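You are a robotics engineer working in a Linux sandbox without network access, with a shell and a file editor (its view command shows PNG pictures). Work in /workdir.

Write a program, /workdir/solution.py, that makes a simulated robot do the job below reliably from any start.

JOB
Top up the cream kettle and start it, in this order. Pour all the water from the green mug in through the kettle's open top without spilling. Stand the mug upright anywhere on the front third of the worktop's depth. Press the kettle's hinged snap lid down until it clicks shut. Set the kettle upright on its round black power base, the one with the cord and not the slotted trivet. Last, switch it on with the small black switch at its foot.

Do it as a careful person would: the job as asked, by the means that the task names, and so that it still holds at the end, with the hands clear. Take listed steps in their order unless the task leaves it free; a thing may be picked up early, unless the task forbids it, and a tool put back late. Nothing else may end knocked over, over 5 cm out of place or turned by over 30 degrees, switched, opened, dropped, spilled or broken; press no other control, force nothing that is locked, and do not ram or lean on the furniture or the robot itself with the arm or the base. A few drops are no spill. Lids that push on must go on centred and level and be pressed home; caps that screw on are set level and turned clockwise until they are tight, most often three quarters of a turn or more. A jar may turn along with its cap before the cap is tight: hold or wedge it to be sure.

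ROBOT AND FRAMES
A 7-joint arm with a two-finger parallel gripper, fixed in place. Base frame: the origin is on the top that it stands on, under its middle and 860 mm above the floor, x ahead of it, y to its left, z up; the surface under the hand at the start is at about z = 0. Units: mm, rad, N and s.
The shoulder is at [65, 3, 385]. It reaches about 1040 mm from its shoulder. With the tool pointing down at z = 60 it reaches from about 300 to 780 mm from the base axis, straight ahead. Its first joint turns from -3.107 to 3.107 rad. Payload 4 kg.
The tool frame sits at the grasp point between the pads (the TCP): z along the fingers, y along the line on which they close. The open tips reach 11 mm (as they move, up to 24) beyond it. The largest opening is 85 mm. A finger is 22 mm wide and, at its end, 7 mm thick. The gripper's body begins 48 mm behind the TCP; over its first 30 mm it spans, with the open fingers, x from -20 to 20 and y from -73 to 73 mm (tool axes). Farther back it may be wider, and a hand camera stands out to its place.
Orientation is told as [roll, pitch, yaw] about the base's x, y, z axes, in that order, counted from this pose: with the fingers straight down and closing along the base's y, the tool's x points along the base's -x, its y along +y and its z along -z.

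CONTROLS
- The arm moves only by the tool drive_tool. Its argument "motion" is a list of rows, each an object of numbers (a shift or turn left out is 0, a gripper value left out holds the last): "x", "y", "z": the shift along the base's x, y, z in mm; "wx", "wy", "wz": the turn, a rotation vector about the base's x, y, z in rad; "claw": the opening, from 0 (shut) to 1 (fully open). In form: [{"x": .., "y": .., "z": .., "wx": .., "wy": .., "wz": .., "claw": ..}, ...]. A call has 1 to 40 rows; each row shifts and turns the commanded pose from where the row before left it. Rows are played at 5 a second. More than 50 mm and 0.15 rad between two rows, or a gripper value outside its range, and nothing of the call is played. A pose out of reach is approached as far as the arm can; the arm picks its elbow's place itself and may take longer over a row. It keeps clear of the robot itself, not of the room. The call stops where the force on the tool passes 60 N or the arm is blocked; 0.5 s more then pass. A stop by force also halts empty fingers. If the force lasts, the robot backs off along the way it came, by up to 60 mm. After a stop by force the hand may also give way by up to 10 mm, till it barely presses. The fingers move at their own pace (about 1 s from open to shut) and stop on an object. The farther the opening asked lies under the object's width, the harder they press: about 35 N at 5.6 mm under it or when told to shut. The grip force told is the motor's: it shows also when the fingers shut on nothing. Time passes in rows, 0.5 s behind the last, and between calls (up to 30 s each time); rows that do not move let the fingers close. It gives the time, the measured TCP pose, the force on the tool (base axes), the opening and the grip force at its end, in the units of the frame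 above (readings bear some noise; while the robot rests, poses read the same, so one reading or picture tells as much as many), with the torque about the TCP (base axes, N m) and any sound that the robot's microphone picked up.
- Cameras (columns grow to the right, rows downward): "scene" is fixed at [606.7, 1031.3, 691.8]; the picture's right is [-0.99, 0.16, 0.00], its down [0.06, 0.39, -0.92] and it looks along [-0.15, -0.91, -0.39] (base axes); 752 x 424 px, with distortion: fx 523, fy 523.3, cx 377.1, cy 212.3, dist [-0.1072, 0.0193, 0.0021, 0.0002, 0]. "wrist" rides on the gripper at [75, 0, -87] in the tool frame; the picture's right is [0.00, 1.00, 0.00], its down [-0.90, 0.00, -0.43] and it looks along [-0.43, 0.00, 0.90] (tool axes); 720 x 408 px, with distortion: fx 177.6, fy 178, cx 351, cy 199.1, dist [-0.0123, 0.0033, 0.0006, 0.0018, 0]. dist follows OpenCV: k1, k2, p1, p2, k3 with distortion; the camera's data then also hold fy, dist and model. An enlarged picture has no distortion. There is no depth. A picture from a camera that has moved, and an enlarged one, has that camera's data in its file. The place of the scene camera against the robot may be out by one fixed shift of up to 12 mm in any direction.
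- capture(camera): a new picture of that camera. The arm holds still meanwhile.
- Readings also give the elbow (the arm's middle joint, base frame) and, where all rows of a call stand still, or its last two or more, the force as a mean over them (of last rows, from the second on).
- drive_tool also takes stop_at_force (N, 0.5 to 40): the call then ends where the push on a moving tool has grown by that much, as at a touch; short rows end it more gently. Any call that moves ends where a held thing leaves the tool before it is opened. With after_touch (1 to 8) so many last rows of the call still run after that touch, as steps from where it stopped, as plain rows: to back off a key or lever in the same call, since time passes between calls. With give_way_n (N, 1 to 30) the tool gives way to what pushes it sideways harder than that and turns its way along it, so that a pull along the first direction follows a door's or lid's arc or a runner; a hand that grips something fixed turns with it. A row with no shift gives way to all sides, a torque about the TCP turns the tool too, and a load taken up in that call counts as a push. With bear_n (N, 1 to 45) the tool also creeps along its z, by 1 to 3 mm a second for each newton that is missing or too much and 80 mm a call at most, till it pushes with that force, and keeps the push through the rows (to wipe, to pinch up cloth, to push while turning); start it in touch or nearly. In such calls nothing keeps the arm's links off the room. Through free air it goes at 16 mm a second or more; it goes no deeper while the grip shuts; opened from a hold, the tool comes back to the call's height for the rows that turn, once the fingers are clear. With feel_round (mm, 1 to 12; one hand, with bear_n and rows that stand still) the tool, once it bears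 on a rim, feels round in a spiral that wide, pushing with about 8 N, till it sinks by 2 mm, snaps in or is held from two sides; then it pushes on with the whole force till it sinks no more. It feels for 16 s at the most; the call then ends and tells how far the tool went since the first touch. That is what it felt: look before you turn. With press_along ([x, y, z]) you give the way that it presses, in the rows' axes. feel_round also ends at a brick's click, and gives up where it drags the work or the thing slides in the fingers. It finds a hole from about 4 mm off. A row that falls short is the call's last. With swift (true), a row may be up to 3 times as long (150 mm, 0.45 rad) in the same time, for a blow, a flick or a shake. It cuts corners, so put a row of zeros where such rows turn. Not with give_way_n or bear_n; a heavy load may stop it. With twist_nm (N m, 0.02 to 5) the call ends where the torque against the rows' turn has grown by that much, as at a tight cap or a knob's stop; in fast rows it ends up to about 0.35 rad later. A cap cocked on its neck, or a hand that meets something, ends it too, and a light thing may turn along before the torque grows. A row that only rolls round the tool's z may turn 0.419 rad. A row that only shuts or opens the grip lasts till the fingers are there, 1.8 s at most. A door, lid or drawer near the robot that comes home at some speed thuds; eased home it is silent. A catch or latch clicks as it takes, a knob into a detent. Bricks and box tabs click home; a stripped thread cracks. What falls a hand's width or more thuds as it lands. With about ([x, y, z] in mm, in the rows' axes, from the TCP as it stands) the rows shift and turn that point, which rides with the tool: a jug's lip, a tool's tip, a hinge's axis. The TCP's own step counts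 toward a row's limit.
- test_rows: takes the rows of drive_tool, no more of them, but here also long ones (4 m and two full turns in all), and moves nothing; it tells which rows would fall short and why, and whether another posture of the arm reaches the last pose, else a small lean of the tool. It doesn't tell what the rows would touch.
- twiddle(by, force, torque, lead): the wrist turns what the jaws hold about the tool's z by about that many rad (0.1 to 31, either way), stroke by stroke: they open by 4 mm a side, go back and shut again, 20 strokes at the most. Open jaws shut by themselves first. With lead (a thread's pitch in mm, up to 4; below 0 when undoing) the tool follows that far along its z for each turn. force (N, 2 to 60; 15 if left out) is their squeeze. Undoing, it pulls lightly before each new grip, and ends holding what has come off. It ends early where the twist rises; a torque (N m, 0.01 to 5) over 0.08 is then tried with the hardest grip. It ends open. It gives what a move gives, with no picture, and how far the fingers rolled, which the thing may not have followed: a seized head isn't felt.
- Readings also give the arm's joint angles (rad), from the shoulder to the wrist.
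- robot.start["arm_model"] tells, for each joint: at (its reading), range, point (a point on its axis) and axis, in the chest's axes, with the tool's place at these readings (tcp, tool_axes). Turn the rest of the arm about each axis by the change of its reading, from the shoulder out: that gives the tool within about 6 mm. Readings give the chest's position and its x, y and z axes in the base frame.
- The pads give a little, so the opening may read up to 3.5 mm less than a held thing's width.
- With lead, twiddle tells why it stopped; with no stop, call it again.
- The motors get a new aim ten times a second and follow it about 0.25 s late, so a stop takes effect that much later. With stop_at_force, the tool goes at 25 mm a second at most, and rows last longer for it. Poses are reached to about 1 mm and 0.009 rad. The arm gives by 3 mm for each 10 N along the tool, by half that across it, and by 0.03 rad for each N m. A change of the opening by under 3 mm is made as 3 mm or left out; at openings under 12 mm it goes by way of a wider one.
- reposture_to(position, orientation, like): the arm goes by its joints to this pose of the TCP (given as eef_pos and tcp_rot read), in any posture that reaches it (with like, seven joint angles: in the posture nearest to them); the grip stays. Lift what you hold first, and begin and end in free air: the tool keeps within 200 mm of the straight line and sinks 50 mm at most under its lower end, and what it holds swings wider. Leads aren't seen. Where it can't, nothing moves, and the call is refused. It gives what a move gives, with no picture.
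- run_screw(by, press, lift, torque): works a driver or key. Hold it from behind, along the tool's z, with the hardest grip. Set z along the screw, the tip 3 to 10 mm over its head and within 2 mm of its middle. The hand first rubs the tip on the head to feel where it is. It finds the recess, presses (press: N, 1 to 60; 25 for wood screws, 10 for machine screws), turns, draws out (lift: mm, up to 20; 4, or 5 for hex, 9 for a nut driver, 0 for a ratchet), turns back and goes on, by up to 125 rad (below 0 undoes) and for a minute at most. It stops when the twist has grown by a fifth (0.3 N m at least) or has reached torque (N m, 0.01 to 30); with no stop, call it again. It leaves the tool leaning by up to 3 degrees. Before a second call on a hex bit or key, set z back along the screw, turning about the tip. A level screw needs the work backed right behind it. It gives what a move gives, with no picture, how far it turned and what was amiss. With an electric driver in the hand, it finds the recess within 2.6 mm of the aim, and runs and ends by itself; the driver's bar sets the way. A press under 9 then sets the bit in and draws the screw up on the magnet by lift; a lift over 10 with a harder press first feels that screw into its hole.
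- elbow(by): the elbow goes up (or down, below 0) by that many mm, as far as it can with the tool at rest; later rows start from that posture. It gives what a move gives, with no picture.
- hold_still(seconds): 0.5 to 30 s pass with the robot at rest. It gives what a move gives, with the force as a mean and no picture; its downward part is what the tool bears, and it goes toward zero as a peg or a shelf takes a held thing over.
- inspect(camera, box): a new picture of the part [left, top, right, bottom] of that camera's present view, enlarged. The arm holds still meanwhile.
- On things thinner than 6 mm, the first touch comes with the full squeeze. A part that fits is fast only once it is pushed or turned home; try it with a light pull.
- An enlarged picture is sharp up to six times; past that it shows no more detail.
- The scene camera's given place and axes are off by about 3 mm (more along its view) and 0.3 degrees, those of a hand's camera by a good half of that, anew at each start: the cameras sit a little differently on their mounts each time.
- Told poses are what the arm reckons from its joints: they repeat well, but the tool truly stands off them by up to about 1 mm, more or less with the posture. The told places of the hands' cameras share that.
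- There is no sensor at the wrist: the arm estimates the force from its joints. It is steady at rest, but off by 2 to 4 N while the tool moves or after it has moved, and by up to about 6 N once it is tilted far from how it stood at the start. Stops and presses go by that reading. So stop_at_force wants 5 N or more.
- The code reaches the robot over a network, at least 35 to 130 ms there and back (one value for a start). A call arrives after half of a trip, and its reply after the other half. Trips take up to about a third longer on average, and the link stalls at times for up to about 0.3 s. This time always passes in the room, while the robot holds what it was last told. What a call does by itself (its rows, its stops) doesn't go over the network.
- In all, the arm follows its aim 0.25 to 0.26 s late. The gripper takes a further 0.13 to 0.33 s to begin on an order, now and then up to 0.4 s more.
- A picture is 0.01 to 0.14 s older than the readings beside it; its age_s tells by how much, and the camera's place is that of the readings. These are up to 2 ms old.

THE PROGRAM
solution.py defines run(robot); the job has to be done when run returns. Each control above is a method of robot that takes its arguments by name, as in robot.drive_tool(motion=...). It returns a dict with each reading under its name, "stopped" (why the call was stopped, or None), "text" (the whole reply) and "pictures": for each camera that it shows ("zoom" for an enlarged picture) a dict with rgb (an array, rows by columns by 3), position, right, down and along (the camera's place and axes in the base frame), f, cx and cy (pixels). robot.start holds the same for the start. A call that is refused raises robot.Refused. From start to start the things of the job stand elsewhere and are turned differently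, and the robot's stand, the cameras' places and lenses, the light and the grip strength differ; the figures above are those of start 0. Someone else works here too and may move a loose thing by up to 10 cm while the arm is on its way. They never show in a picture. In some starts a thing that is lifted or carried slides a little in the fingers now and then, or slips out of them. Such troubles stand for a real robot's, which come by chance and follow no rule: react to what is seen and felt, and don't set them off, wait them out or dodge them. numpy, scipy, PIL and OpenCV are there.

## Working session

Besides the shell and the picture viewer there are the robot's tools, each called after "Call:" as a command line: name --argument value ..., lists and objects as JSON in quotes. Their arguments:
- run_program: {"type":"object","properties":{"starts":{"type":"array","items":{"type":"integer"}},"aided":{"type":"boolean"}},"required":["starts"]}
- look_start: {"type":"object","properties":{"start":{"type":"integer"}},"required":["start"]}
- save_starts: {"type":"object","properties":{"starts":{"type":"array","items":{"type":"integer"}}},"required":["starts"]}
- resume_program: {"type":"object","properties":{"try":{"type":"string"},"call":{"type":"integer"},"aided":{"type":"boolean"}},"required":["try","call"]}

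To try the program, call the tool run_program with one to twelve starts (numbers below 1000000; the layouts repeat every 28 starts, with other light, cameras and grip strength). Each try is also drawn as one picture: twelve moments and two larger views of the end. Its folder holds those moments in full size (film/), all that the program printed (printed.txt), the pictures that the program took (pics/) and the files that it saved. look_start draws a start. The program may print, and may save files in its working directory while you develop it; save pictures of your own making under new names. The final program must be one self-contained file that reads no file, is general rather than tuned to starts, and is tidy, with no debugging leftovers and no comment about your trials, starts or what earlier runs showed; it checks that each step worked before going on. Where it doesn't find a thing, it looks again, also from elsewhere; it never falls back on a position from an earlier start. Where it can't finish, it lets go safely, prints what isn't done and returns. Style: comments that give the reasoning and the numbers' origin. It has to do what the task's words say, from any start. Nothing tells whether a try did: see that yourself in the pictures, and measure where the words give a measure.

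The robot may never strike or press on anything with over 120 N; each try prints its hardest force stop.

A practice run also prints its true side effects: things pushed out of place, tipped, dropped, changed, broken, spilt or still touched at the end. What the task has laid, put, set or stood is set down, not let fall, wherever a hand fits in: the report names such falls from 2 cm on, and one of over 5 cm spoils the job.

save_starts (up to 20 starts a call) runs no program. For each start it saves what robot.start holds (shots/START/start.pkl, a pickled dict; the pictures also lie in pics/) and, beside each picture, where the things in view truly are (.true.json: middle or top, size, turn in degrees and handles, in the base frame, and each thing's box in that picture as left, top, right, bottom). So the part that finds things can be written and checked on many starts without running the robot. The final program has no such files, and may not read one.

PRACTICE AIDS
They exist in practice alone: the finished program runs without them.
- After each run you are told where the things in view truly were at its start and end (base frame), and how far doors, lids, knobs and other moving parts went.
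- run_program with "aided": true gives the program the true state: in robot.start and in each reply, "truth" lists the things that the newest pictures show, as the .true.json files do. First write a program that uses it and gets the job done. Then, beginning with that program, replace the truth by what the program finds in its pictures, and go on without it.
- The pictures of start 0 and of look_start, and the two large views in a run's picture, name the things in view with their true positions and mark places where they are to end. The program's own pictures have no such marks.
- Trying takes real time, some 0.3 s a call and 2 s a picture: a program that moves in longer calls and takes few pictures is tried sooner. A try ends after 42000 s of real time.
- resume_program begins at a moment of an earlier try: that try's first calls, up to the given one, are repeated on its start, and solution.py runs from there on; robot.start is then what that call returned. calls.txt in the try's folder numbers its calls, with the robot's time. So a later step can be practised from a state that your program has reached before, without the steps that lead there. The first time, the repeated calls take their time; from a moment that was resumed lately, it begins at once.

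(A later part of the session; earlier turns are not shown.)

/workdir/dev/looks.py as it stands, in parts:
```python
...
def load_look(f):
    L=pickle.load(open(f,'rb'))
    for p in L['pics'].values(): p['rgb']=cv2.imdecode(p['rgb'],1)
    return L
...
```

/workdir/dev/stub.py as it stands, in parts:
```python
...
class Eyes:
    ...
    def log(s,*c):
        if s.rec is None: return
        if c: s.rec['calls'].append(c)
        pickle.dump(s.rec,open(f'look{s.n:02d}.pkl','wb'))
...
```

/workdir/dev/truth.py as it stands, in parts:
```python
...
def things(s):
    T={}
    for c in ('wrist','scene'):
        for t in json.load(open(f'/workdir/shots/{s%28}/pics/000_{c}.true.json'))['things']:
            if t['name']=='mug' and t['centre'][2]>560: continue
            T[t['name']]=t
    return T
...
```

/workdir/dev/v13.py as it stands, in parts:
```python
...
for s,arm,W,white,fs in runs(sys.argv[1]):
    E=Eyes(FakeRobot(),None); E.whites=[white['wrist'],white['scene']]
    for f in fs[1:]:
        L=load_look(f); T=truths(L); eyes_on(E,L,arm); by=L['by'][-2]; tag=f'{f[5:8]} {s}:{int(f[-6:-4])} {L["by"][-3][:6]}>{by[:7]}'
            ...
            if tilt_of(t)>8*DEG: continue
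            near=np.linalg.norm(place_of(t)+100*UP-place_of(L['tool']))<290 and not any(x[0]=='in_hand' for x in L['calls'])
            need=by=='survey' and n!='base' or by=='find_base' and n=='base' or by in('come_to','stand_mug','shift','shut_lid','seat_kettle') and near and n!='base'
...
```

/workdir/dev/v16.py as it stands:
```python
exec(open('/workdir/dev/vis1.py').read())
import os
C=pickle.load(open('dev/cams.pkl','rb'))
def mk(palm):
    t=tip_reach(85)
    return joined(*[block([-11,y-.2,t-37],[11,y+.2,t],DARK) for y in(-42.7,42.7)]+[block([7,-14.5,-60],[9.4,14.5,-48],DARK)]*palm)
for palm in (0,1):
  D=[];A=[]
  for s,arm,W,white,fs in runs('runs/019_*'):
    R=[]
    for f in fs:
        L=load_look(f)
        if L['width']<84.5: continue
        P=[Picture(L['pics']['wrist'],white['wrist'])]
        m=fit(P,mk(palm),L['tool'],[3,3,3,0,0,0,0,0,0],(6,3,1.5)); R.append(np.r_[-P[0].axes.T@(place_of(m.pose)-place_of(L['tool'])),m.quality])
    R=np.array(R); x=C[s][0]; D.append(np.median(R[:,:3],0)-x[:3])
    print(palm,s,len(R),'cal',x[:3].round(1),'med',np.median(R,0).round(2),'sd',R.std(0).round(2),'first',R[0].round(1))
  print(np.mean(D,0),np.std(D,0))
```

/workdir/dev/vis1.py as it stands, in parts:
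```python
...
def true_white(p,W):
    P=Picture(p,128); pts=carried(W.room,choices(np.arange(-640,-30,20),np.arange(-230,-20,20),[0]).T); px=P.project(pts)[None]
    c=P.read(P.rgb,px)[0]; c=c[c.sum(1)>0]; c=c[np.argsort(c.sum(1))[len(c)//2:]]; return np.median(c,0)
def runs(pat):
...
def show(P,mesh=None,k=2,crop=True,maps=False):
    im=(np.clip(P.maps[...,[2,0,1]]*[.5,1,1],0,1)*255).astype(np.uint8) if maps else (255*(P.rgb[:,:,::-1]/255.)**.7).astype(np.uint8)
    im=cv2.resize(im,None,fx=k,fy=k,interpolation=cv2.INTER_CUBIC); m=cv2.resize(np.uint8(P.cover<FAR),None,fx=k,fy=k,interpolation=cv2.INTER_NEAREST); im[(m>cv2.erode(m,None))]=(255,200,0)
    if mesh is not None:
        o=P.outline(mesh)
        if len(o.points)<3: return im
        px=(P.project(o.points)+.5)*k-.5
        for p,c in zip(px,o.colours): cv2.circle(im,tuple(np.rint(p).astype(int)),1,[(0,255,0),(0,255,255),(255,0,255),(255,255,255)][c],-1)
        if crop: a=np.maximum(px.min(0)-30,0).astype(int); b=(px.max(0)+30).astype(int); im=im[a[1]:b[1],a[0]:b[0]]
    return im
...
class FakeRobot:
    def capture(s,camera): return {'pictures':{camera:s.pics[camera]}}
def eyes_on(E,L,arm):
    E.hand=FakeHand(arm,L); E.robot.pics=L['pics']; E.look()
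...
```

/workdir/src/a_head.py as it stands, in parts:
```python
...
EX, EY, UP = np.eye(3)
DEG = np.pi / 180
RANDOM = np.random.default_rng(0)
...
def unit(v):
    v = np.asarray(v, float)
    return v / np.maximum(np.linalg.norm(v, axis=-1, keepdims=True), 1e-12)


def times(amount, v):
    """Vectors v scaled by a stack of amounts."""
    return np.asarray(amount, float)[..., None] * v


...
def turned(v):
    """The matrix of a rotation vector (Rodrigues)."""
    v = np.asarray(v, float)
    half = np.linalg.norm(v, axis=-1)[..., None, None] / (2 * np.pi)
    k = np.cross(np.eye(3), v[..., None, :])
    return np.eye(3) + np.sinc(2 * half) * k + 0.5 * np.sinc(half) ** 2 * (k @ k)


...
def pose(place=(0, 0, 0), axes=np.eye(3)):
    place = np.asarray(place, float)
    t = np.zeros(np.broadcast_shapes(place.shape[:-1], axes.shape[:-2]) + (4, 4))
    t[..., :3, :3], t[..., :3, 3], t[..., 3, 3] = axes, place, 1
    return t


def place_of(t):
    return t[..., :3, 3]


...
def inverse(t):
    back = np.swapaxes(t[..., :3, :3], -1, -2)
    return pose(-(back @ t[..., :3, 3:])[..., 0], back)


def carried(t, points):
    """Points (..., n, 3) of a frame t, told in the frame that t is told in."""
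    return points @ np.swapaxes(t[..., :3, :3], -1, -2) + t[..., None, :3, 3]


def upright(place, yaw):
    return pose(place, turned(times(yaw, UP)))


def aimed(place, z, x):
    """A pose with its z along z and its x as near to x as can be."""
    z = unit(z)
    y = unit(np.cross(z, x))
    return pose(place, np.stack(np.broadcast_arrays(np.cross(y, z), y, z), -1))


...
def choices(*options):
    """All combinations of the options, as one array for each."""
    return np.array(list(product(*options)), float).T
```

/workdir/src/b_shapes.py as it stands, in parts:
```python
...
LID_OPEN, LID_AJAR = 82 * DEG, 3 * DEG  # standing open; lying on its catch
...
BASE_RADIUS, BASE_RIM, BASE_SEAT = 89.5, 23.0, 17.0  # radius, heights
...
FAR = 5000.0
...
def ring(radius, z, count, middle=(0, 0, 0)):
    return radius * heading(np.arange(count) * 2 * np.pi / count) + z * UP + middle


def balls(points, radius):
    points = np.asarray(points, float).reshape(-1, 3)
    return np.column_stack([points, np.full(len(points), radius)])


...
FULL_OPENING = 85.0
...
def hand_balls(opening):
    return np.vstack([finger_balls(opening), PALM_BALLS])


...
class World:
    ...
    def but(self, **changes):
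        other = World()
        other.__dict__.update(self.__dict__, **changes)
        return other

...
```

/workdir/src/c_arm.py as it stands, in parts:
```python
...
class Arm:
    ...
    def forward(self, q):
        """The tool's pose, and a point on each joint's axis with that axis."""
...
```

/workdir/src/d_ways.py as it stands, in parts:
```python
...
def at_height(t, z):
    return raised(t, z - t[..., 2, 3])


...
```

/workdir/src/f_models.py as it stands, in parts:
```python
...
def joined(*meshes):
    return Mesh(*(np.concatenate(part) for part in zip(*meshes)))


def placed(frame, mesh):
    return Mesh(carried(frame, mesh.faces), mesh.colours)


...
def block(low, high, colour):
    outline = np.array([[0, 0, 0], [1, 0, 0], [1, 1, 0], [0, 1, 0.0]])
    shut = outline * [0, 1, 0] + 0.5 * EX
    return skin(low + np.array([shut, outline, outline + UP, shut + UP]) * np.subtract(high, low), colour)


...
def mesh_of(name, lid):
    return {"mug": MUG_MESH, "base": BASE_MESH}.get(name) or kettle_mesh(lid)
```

```bash
cd /workdir && export OMP_NUM_THREADS=1 OPENBLAS_NUM_THREADS=1 && cat > src/g_eyes.py <<'E'
# ---------------------------------------------------------------- seeing

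STEPS = np.arange(-24, 25)  # places across an outline at which the picture's edges are rated
# About a third of what a true edge of each colour rates; a model that wants an edge where
# there is none loses that much.
CHANCE = np.array([0.25, 0.2, 0.25, 0.12])
Outline = namedtuple("Outline", "points across colours length")
# A match's evidence is the sum of its outlines' ratings, its quality their mean.
Match = namedtuple("Match", "pose shift evidence quality lengths")
NO_MATCH = Match(None, None, -np.inf, 0, None)


def colour_maps(rgb, white):
    """How green, how cream and how dark each pixel is against the worktop's colour. The
    mug has 0.4 more green than it, the kettle 0.08 less blue; wood is redder than either."""
    r, g, b = np.moveaxis(cv2.GaussianBlur((rgb / white).astype(np.float32), (0, 0), 0.6), -1, 0)
    light = (r + 2 * g + b) / 4
    green = (g - np.maximum(r, b)) / (g + 0.15) / 0.25
    cream = (np.minimum(r + 0.02, g) - b - 3 * np.maximum(r - g, 0)) / (g + 0.1) / 0.07
    cream = (np.clip(cv2.GaussianBlur(cream, (0, 0), 1), 0, 1) * np.clip(4 * light - 1.2, 0, 1)
             * np.clip(1.5 - 3 * green, 0, 1))
    return np.dstack([np.clip(green, 0, 1), cream, np.clip(1.2 - light, 0, 1.2)])


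def rated(fall, colours):
    """How well edges suit an outline, from the fall of the colour maps across them: by the
    fall in its own colour, and less by any change, since gloss can hide the colour."""
    own = np.einsum("ijk,ik->ij", fall, np.eye(4, 3, dtype=np.float32)[colours])
    change = np.hypot(fall[..., GREEN], fall[..., DARK])
    return 0.65 * own / np.hypot(own, 0.25) + 0.35 * change / np.hypot(change, 0.15) - CHANCE[colours, None]


class Picture:
    def __init__(self, data, white):
        self.rgb, self.maps = data["rgb"], colour_maps(data["rgb"], white)
        self.eye = self.told = np.array(data["position"])
        self.axes = np.array([data["right"], data["down"], data["along"]]).T
        self.f, self.middle = np.array([data["f"], data["fy"]]), np.array([data["cx"], data["cy"]])
        self.dist, self.size = data["dist"], np.array(self.rgb.shape[1::-1])
        self.robot = self.cover = np.full(self.size[::-1], FAR, np.float32)

    def distorted(self, xy):
        k1, k2, p1, p2, k3 = self.dist
        r2 = (xy ** 2).sum(-1, keepdims=True)
        return xy * (1 + r2 * (k1 + r2 * (k2 + r2 * k3)) + 2 * (xy @ [p2, p1])[..., None]) + r2 * [p2, p1]

    def project(self, points):
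        """Pixels; what is behind the camera or far beside the picture lands just outside it."""
        p = (points - self.eye) @ self.axes
        xy = p[..., :2] / np.maximum(p[..., 2:], 1e-3)
        beside = np.abs(xy * self.f / (0.8 * self.size))
        xy /= np.maximum(np.maximum(beside[..., :1], beside[..., 1:]), 1)
        return self.distorted(xy) * self.f + self.middle

    def rays(self, pixels):
        xy = seen = (pixels - self.middle) / self.f
        for _ in range(5):
            xy = xy + seen - self.distorted(xy)
        return unit(xy @ self.axes.T[:2] + self.axes[:, 2])

    def far(self, points):
        return np.linalg.norm(points - self.eye, axis=-1)

    def scale(self, points):
        """Pixels to the mm at these points."""
        return self.f[0] / max(np.median((points - self.eye) @ self.axes[:, 2]), 50)

    def read(self, image, pixels, far):
        """An image's values at a table of pixels, and whether what is that far away shows there."""
        values, cover = (cv2.remap(layer, pixels.astype(np.float32), None, cv2.INTER_LINEAR)
                         for layer in (image, self.cover))
        return values, cover > far

    def read_at(self, image, points):
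        return self.read(image, self.project(points), self.far(points))

    def draw(self, faces, colours, corner=0, zoom=1, size=None):
        """The distance and the colour of the nearest face at each pixel of a part of the picture."""
        toward = faces.mean(1) - self.eye
        outward = np.cross(faces[:, 2] - faces[:, 0], faces[:, 3] - faces[:, 1])
        shown = ((toward * outward).sum(1) < 0) & ((faces - self.eye) @ self.axes[:, 2] > 5).all(1)
        far, colours = np.linalg.norm(toward[shown], axis=1), colours[shown]
        corners = np.rint((self.project(faces[shown]) - corner) * zoom * 16).astype(np.int32)
        canvas = np.full((*(self.size if size is None else size)[::-1], 2), [FAR, NOTHING], np.float32)
        for i in np.argsort(-far):
            cv2.fillConvexPoly(canvas, corners[i], (far[i], float(colours[i])), shift=4)
        return canvas[..., 0], canvas[..., 1]

    def hide(self, parts):
        """Notes which pixels the robot's balls cover, and from what distance on."""
        discs = carried(aimed(parts[:, :3], self.eye - parts[:, :3], self.axes[:, 1] + 0.01),
                        times(parts[:, 3:], ring(1.05, 0, 10)))
        self.robot = self.cover = cv2.erode(self.draw(discs, np.zeros(len(parts)))[0], np.ones((5, 5)))

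    def outline(self, mesh, most=600):
        """Points on the borders of a mesh's colours, the directions from inside to outside in
        the picture, and how many pixels of border each point stands for."""
        pixels = np.clip(self.project(mesh.faces[::3, 0]), 0, self.size)
        corner, size = pixels.min(0) - 8, np.ptp(pixels, axis=0) + 16
        zoom = max(most / 3 / size.max(), 1)
        far, colour = self.draw(*mesh, corner, zoom, (size * zoom).astype(int))
        far, sure = cv2.erode(far, None), cv2.dilate(np.uint8(colour == VAGUE), None) == 0
        found = []
        for c in (GREEN, CREAM, DARK, PALE):
            mask = np.uint8(colour == c)
            y, x = np.nonzero((mask > cv2.erode(mask, None)) & sure)
            soft = cv2.GaussianBlur(np.float32(mask), (0, 0), 1.2)
            found.append(np.column_stack([x, y, far[y, x], np.full(len(x), c)] + [
                -cv2.Sobel(soft, -1, *d)[y, x] for d in ((1, 0), (0, 1))]))
        found = np.vstack(found)
        found = found[np.hypot(found[:, 4], found[:, 5]) > 0.6]
        every = 1 + len(found) // most
        pixels, far, colours, across = np.split(found[::every], [2, 3, 4], 1)
        return Outline(self.eye + far * self.rays(pixels / zoom + corner), unit(across),
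                       colours[:, 0].astype(int), every / zoom)

    def ratings(self, outline, step):
        """The ratings at places across an outline, `step` pixels apart, and the length that shows."""
        pixels = self.project(outline.points)[:, None] + times(STEPS * step, outline.across[:, None])
        maps, free = self.read(self.maps, pixels, self.far(outline.points)[:, None])
        blur, free = max(1.5, 0.9 / step), ndimage.minimum_filter1d(free, 5)
        shown = free[:, -STEPS[0]]
        ratings = rated(-2.5 * blur * ndimage.gaussian_filter1d(maps, blur, 1, 1), outline.colours)
        return ratings * free * shown[:, None] * outline.length, shown.sum() * outline.length

    def scan(self, mesh, guesses, shifts):
        """The evidence for each of some poses close together, moved by each of the shifts."""
        blur = np.clip(4 * self.scale(place_of(guesses) + 80 * UP), 1.2, 5)
        soft = cv2.GaussianBlur(self.maps, (0, 0), blur)
        falls = np.dstack([cv2.Sobel(soft, -1, *d, scale=-2.5 * blur / 8) for d in ((1, 0), (0, 1))])
        evidence = np.zeros((len(guesses), len(shifts)))
        for i, guess in enumerate(guesses):
            outline = self.outline(placed(guess, mesh), 160)
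            if len(outline.points):
                fall, free = self.read_at(falls, outline.points[:, None] + shifts)
                fall = (outline.across[:, None, None].astype(np.float32) @ fall.reshape(*free.shape, 2, 3))[:, :, 0]
                evidence[i] = (rated(fall, outline.colours) * free).sum(0) * outline.length
        return evidence


def nudged(frame, by):
    return frame @ pose(by[..., :3], turned(by[..., 3:6]))


def fit(pictures, mesh, guess, spread, reaches):
    """Moves a mesh so that its outlines lie on the pictures' edges. `spread` tells how far
    it is likely to be off (three shifts, three turns) and how far the last picture's camera
    is. Each round looks `reach` mm to either side of the outlines, takes their motion as
    linear, and climbs by drawing samples ever closer around the best ones."""
    off, home, spread = np.zeros(9), pictures[-1].eye, np.array(spread)
    units = np.array([1, 1, 1, 0.014, 0.014, 0.014, 1, 1, 1])  # each moves an outline about 1 mm
    for reach in reaches:
        pictures[-1].eye, frame = home + off[6:], nudged(guess, off)
        slopes, ratings, lengths = [np.zeros((1, 9))], [np.zeros((1, len(STEPS)))], np.zeros(len(pictures))
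        for i, picture in enumerate(pictures):
            outline = picture.outline(placed(frame, mesh))
            if len(outline.points):
                moved = carried(nudged(guess, off + np.diag(units)) @ inverse(frame), outline.points)
                moved[6:] -= np.eye(3)[:, None] * (picture is pictures[-1])
                step = max(reach * picture.scale(outline.points) / 16, 0.3)
                motion = picture.project(moved) - picture.project(outline.points)
                rating, lengths[i] = picture.ratings(outline, step)
                slopes.append((motion * outline.across).sum(-1).T / step)
                ratings.append(rating)
        slopes, ratings = np.vstack(slopes), np.vstack(ratings)
        rows = np.arange(len(slopes)) * len(STEPS)
        best, scatter = np.zeros(9), np.diag(np.minimum(spread / units, reach / 2))
        for blur in (4, 3, 2, 1, 0.5, 0.5):
            tries = best + RANDOM.normal(size=(300, 9)) @ scatter
            at = np.clip(np.rint(tries @ slopes.T).astype(int) - STEPS[0], 0, len(STEPS) - 1) + rows
            evidence = ndimage.gaussian_filter1d(ratings, blur).ravel()[at].sum(1)
            evidence -= 2 * (((off + tries * units) / (spread + 1e-9)) ** 2).sum(1)
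            top = tries[np.argsort(-evidence)[:30]]
            best = top.mean(0)
            scatter = np.linalg.qr((top - best) / np.sqrt(30) * 1.25, "r")
        off += best * units
    pictures[-1].eye = home
    return Match(nudged(guess, off), home + off[6:] - pictures[-1].told, evidence.max(),
                 evidence.max() / max(lengths.sum(), 100), lengths)


def best_of(matches):
    return max([NO_MATCH, *matches], key=lambda match: match.evidence)


def robot_balls(hand):
    """The hand, the arm's links and the stand's post and plate, as far as they hide things."""
    fingers = hand_balls(np.clip(hand.width, 0, FULL_OPENING))
    joints = hand.arm.forward(hand.q)[1][[1, 1, 3, 5]] * [[1, 1, 0], [1, 1, 1], [1, 1, 1], [1, 1, 1]]
    return np.vstack([np.column_stack([carried(hand.tool, fingers[:, :3]), fingers[:, 3]]),
                      balls(np.linspace(joints[:-1], joints[1:], 12), 60),
                      balls(np.linspace([-62, 175, 100], [-62, 175, 900], 24), 45),
                      balls(choices(range(-80, 110, 26), range(-105, 205, 28), [80]).T, 28)])


def darkening(picture, frames, ends, across):
    """For each frame and each of many lines side by side, how surely a picture turns darker
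    across that line. `across` holds the lines' offsets, in even steps."""
    lines = np.linspace(*ends, 30)[:, None] + across
    light = np.log(picture.rgb.mean(2, np.float32) + 8)
    light, free = (values.reshape(-1, *lines.shape[:2])
                   for values in picture.read_at(light, carried(frames, lines.reshape(-1, 3))))
    fall = -ndimage.gaussian_filter1d(light, 1.5, 2, 1) / np.linalg.norm(across[1] - across[0])
    return (np.tanh(30 * fall) * ndimage.minimum_filter1d(free, 9, 2)).mean(1)


def square(half, step, z=0):
    side = np.arange(-half, half + 1, step)
    return choices(side, side, [z]).T


FLOOR, TOP_THICKNESS = -860.0, 30.0
# An outline that lies on its thing rates 0.2 to 0.5 on average, one on other things 0.1.
GOOD, FAIR = 0.25, 0.14
TILE = 128  # the worktop is searched in squares so small that a thing looks alike all over each
# The inner faces of the open pads, where they show on average.
PADS = joined(*[block([-11, y - 0.2, -26], [11, y + 0.2, 11], DARK) for y in (-43.7, 43.7)])


class Eyes:
    """Finds things in a pair of pictures. Neither camera is quite where it is told to be:
    the wrist's is placed by the fingers that it sees, the scene's by things that both see."""

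    def __init__(self, robot, hand):
        self.robot, self.hand = robot, hand
        self.whites, self.pictures, self.overviews = [128, 128], [], []
        self.mounts, self.shift = [], np.zeros(3)

    def look(self):
        wrist, scene = self.pictures = [Picture(self.robot.capture(camera=camera)["pictures"][camera], white)
                                        for camera, white in zip(("wrist", "scene"), self.whites)]
        tool = self.hand.tool
        if self.hand.width > FULL_OPENING - 1:
            pads = fit([wrist], PADS, tool, [3, 3, 3, 0, 0, 0, 0, 0, 0], (6, 3, 1.5))
            if pads.quality > GOOD:
                self.mounts.append(-place_of(inverse(tool) @ pads.pose))
        wrist.eye = wrist.told + tool[:3, :3] @ np.median(self.mounts or [np.zeros(3)], 0)
        scene.eye = scene.told + self.shift
        for picture in self.pictures:
            picture.hide(robot_balls(self.hand))

    def room(self, room):
        """The room's frame by the dark floor beside the worktop's front edge and at the side
        wall's foot, and by the gap at the worktop's end, in all overviews from the wrist."""
        self.overviews.append(self.pictures[0])
        # Without a guess: the arm faces roughly along the worktop, with the wall just in reach.
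        rounds = [(75, 330, 8), (3, 45, 1.5)] if room is None else [(3, 45, 1.5)]
        room = pose([800, 100, 0]) if room is None else room
        for turn, reach, step in rounds:
            frames = upright((0, 0, 0), np.linspace(-turn, turn, 61) * DEG) @ room
            offsets, front, side = np.arange(-reach, reach, step), 0, 0
            for picture in self.overviews:
                z = -TOP_THICKNESS * (carried(inverse(room), picture.eye[None])[0, 1] > 0)
                front += darkening(picture, frames, [[-650, 0, z], [-100, 0, z]], times(offsets, EY))
                side += (darkening(picture, frames, [[0, -700, 0], [0, -10, 0]], times(offsets, EX)) / 2
                         - darkening(picture, frames, [[0, 150, FLOOR], [0, 1100, FLOOR]], times(offsets, EX)))
            i = np.argmax(front.max(1) + side.max(1))
            room = frames[i] @ pose([offsets[side[i].argmax()], offsets[front[i].argmax()], 0])
        self.score = np.array([front[i].max(), side[i].max()]) / len(self.overviews)
        if min(front[i].max(), side[i].max()) < 0.25:  # a line in full view gives 0.6 to 1
            return None
        # The brighter half of the front third is bare worktop, which stands for white.
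        spots = carried(room, choices(range(-640, -30, 20), range(-230, -20, 20), [0]).T)
        for i, picture in enumerate(self.pictures):
            colours, free = picture.read_at(picture.rgb, spots[None])
            if free.sum() > 30:
                light = colours[free].sum(1)
                self.whites[i] = np.median(colours[free][light >= np.median(light)], 0)
        return room

    def mind_others(self, name, world):
        """Lets the mug and the kettle hide what is behind them."""
        others = [placed(getattr(world, other), mesh_of(other, world.lid)) for other in ("mug", "kettle")
                  if other != name and getattr(world, other) is not None]
        for picture in self.pictures:
            picture.cover = picture.robot
            if others:
                picture.cover = np.minimum(picture.robot, cv2.erode(picture.draw(*joined(*others))[0], None))

    def scanned(self, mesh, place, yaws, shifts):
        """The best evidence among these turns at these shifts from a place, and that pose."""
        evidence = sum(picture.scan(mesh, upright(place, yaws), shifts) for picture in self.pictures)
        turn, shift = np.unravel_index(evidence.argmax(), evidence.shape)
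        return evidence.max(), upright(place + shifts[shift], yaws[turn])

    def search(self, name, world, tiles):
        """The best match in the squares round these places, by a coarse scan, then a fine one."""
        mesh, turns = mesh_of(name, world.lid), np.arange(0, 1 if name == "base" else 360) * DEG
        coarse = [self.scanned(mesh, tile, turns[::45], square(TILE / 2, 8)) for tile in tiles]
        coarse.sort(key=lambda pair: -pair[0])
        fine = [self.scanned(mesh, place_of(guess), turns[::10], square(18, 6))[1] for _, guess in coarse[:3]]
        matches = [self.refined(name, world, guess) for guess in fine]
        return best_of(match for match in matches if name != "base" or self.plain_black(match.pose))

    def plain_black(self, disc):
        """The base has a seventh of the worktop's brightness all over; the trivet is grey,
        and striped by its slots."""
        maps, free = self.pictures[0].read_at(self.pictures[0].maps, carried(disc, square(44, 4, BASE_SEAT))[None])
        self.black = np.percentile(maps[free][:, DARK], [10, 50, 90]) if free.mean() > 0.3 else None
        return free.mean() > 0.3 and np.percentile(maps[free][:, DARK], 10) > 0.9

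    def refined(self, name, world, guess, reaches=(16, 8, 4)):
        on_base = (name == "kettle" and world.base is not None
                   and np.hypot(*place_of(inverse(world.base) @ guess)[:2]) < BASE_RADIUS)
        return fit(self.pictures, mesh_of(name, world.lid), at_height(guess, BASE_SEAT * on_base),
                   [10, 10, 0, 0, 0, 0.2 * (name != "base"), 5, 5, 5], reaches)

    def find(self, name, world):
        """Measures a standing thing; if it is not where it was, searches outward from there.
        Gives its pose or None, and the lid's angle."""
        self.mind_others(name, world)
        known = getattr(world, name)
        lids = (world.lid, LID_OPEN + LID_AJAR - world.lid) if name == "kettle" and world.lid else (world.lid,)

        def with_lids(guess):
            return [(self.refined(name, world.but(lid=lid), guess), lid) for lid in lids if guess is not None]

        tiles = carried(world.room, choices(np.arange(-80, -800, -TILE), np.arange(-70, -700, -TILE), [0]).T)
        likely = (place_of(known) if known is not None
                  else carried(world.room, np.array([[-300, -600 if name == "base" else 100, 0]]))[0])
        tiles = tiles[np.argsort(np.linalg.norm(tiles - likely, axis=1))]
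        found = [(NO_MATCH, world.lid)] + with_lids(known)
        for some in np.split(tiles, [8, 18]):
            if best_of(match for match, _ in found).quality < GOOD:
                found += with_lids(self.search(name, world, some).pose)
        match, lid = max(found, key=lambda pair: pair[0].evidence)
        self.match = match
        if match.quality < FAIR:
            return None, world.lid
        if match.quality > GOOD and match.lengths.min() > 200:
            self.shift = match.shift
        return match.pose, lid

    def watch(self, name, world):
        """The new pose of a thing that is clearly no longer where it stood, else the old one."""
        self.mind_others(name, world)
        known = getattr(world, name)
        still = self.match = fit(self.pictures, mesh_of(name, world.lid), known, [2, 2, 0, 0, 0, 0.02, 3, 3, 3], (4,))
        if still.quality > GOOD or still.lengths.sum() < 100:
            return known
        other = best_of([self.search(name, world, place_of(known) + square(TILE / 2, TILE)),
                         self.refined(name, world, known)])
        self.other = other
        return other.pose if other.quality > FAIR and other.evidence > 1.4 * max(still.evidence, 0) + 60 else known

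    def in_hand(self, name, world):
        """The pose of the held thing, which may have slid and turned about the pads."""
        self.mind_others(name, world)
        tool = self.hand.tool
        hold = inverse(tool) @ getattr(world, name)
        mesh, spread = placed(hold, mesh_of(name, world.lid)), [6, 3, 4, 0.1, 0.1, 0.1, 3, 3, 3]
        best = fit(self.pictures, mesh, tool, spread, (12, 6, 3))
        for _ in range(3):
            if best.quality < GOOD:
                guesses = nudged(tool, RANDOM.normal(size=(12, 6)) * [14, 3, 8, 0.08, 0.2, 0.08])
                rough = best_of([best] + [fit(self.pictures, mesh, guess, spread, (20, 8)) for guess in guesses])
                best = fit(self.pictures, mesh, rough.pose, spread, (6, 3))
        self.match = best
        return best.pose @ hold if best.quality > FAIR else None
E
python - <<'E'
s=open('/workdir/dev/vis1.py').read()
s=s.replace("px=P.project(pts)[None]\n    c=P.read(P.rgb,px)[0];","px=P.project(pts)[None]\n    c=P.read(P.rgb,px,0)[0][0];")
s=s.replace("o=P.outline(mesh)\n","o=P.outline(mesh)\n        if len(o.points)>3: fr=P.read_at(P.rgb,o.points[None])[1][0]; o=Outline(o.points[fr],o.across[fr],o.colours[fr],o.length)\n")
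open('/workdir/dev/vis1.py','w').write(s)
s=open('/workdir/dev/v13.py').read()
s=s.replace("E.whites=[white['wrist'],white['scene']]\n","E.whites=[white['wrist'],white['scene']]; eyes_on(E,load_look(fs[0]),arm)\n")
s=s.replace("<290 and not any","<(250 if n=='kettle' else 180) and (n=='mug')==(by=='stand_mug' or L['by'][-3]=='pour' or 'shift' in L['by'] and L['width']>80) and not any")
open('/workdir/dev/v13.py','w').write(s)
E
sed -i 's/(-42.7,42.7)/(-43.7,43.7)/; s/for palm in (0,1)/for palm in (0,)/' dev/v16.py; python dev/v16.py | tail -1
(timeout 560 python dev/v13.py 'runs/019_start[1-3]*' f > /tmp/f1.txt 2>&1 &); timeout 560 python dev/v13.py 'runs/019_start[4-8]*' f; sleep 5; cat /tmp/f1.txt
```

```text
[-0.01 -0.4   0.89] [0.62 0.52 0.96]
019 5:5 make_r>shift findmoved mug [ 2. 35.  0.] q 0.25 ev 416 [1482.  171.] 0.1s 
019 8:12 run>stand_m find mug [4.8 0.  0. ] q 0.44 ev 324 [728.   0.] 0.1s lid 1.43 1.43 
019 8:12 run>stand_m findmoved mug [ 4.6 14.6  0. ] q 0.39 ev 284 [723.   0.] 0.1s 
019 8:26 seat_k>come_to find kettle [4.8 0.3 0.1] q 0.27 ev 953 [2370. 1177.] 0.1s lid 0.00 0.00 
019 8:30 run>seat_ke find kettle [12.1  0.8  0.1] q 0.18 ev 594 [2490.  756.] 10.3s lid 0.00 0.00 
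019 8:30 run>seat_ke findmoved kettle [11.3 69.2  0.1] q 0.14 ev 368 [2030.  557.] 10.5s 
('find', 'base') 7 med [4.1 0.  0. ] p90 [5.1 0.  0. ] max [6.1 0.  0. ] q [0.34 0.35 0.37] t 0.1
('find', 'kettle') 27 med [1.7 0.3 0.1] p90 [3.6 0.7 0.2] max [12.1  1.3  0.3] q [0.18 0.27 0.39] t 0.6
('find', 'mug') 28 med [1.7 0.6 0. ] p90 [3.1 1.1 0. ] max [4.8 2.8 0. ] q [0.24 0.29 0.32] t 0.7
('findmoved', 'base') 7 med [4.4 0.  0. ] p90 [5.4 0.  0. ] max [6.6 0.  0. ] q [0.33 0.35 0.38] t 0.7
('findmoved', 'kettle') 27 med [1.9 0.3 0.1] p90 [3.5 1.  0.2] max [11.3 69.2  0.3] q [0.14 0.25 0.36] t 3.3
('findmoved', 'mug') 28 med [1.7 0.7 0. ] p90 [3.4 2.  0. ] max [ 4.6 35.   0. ] q [0.24 0.27 0.32] t 2.6
('first', 'base') 4 med [4.8 0.  0. ] p90 [5.6 0.  0. ] max [5.6 0.  0. ] q [0.37 0.39 0.45] t 0.6
('first', 'kettle') 5 med [2.5 0.3 0.2] p90 [3.3 0.5 0.2] max [3.6 0.6 0.2] q [0.3  0.31 0.36] t 3.3
('first', 'mug') 5 med [2.2 0.4 0. ] p90 [3.3 0.8 0. ] max [3.9 0.8 0. ] q [0.25 0.25 0.26] t 3.6
019 2:22 switch>come_to findmoved kettle [20.5  8.3  0. ] q 0.15 ev 196 [736. 605.] 9.4s 
019 21:3 pour>come_to find mug [5.4 0.6 0. ] q 0.45 ev 295 [657.   0.] 0.1s lid 1.43 1.43 
019 235:9 run>stand_m findmoved mug [ 4.3 40.2  0. ] q 0.43 ev 326 [655.  98.] 2.8s 
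019 235:17 seat_k>come_to find kettle [6.8 0.5 0.2] q 0.23 ev 856 [2448. 1332.] 14.5s lid 0.00 0.00 
019 319:3 pour>come_to findmoved mug [ 1.4 13.3  0. ] q 0.45 ev 301 [665.   0.] 3.0s 
019 319:9 run>stand_m find mug [1.3 7.8 0. ] q 0.44 ev 297 [656.  11.] 0.1s lid 1.43 1.43 
019 319:9 run>stand_m findmoved mug [  1.4 147.8   0. ] q 0.42 ev 283 [666.  12.] 3.3s 
019 319:21 run>seat_ke findmoved kettle [999. 999. 999.] q 0.09 ev 244 [2440.  350.] 11.2s 
('find', 'base') 6 med [4.3 0.  0. ] p90 [4.8 0.  0. ] max [5.2 0.  0. ] q [0.34 0.35 0.39] t 0.1
('find', 'kettle') 24 med [1.6 0.3 0.1] p90 [3.  0.8 0.2] max [6.8 1.2 0.2] q [0.23 0.27 0.34] t 1.2
('find', 'mug') 17 med [1.4 0.5 0. ] p90 [4.3 1.7 0. ] max [5.4 7.8 0. ] q [0.24 0.27 0.35] t 0.5
('findmoved', 'base') 6 med [4.4 0.  0. ] p90 [5. 0. 0.] max [5. 0. 0.] q [0.25 0.31 0.39] t 0.5
('findmoved', 'kettle') 24 med [1.7 0.2 0.1] p90 [6.  1.1 0.2] max [999. 999. 999.] q [0.09 0.23 0.33] t 4.7
('findmoved', 'mug') 17 med [1.4 0.8 0. ] p90 [ 4.3 24.1  0. ] max [  5.4 147.8   0. ] q [0.25 0.27 0.35] t 2.5
('first', 'base') 6 med [3. 0. 0.] p90 [4.3 0.  0. ] max [4.4 0.  0. ] q [0.4  0.41 0.45] t 0.6
('first', 'kettle') 7 med [1.7 0.2 0.2] p90 [2.5 0.8 0.2] max [3.3 1.2 0.2] q [0.33 0.34 0.39] t 3.3
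('first', 'mug') 7 med [2.2 0.5 0. ] p90 [3.5 0.8 0. ] max [3.7 0.9 0. ] q [0.25 0.27 0.3 ] t 2.4
```

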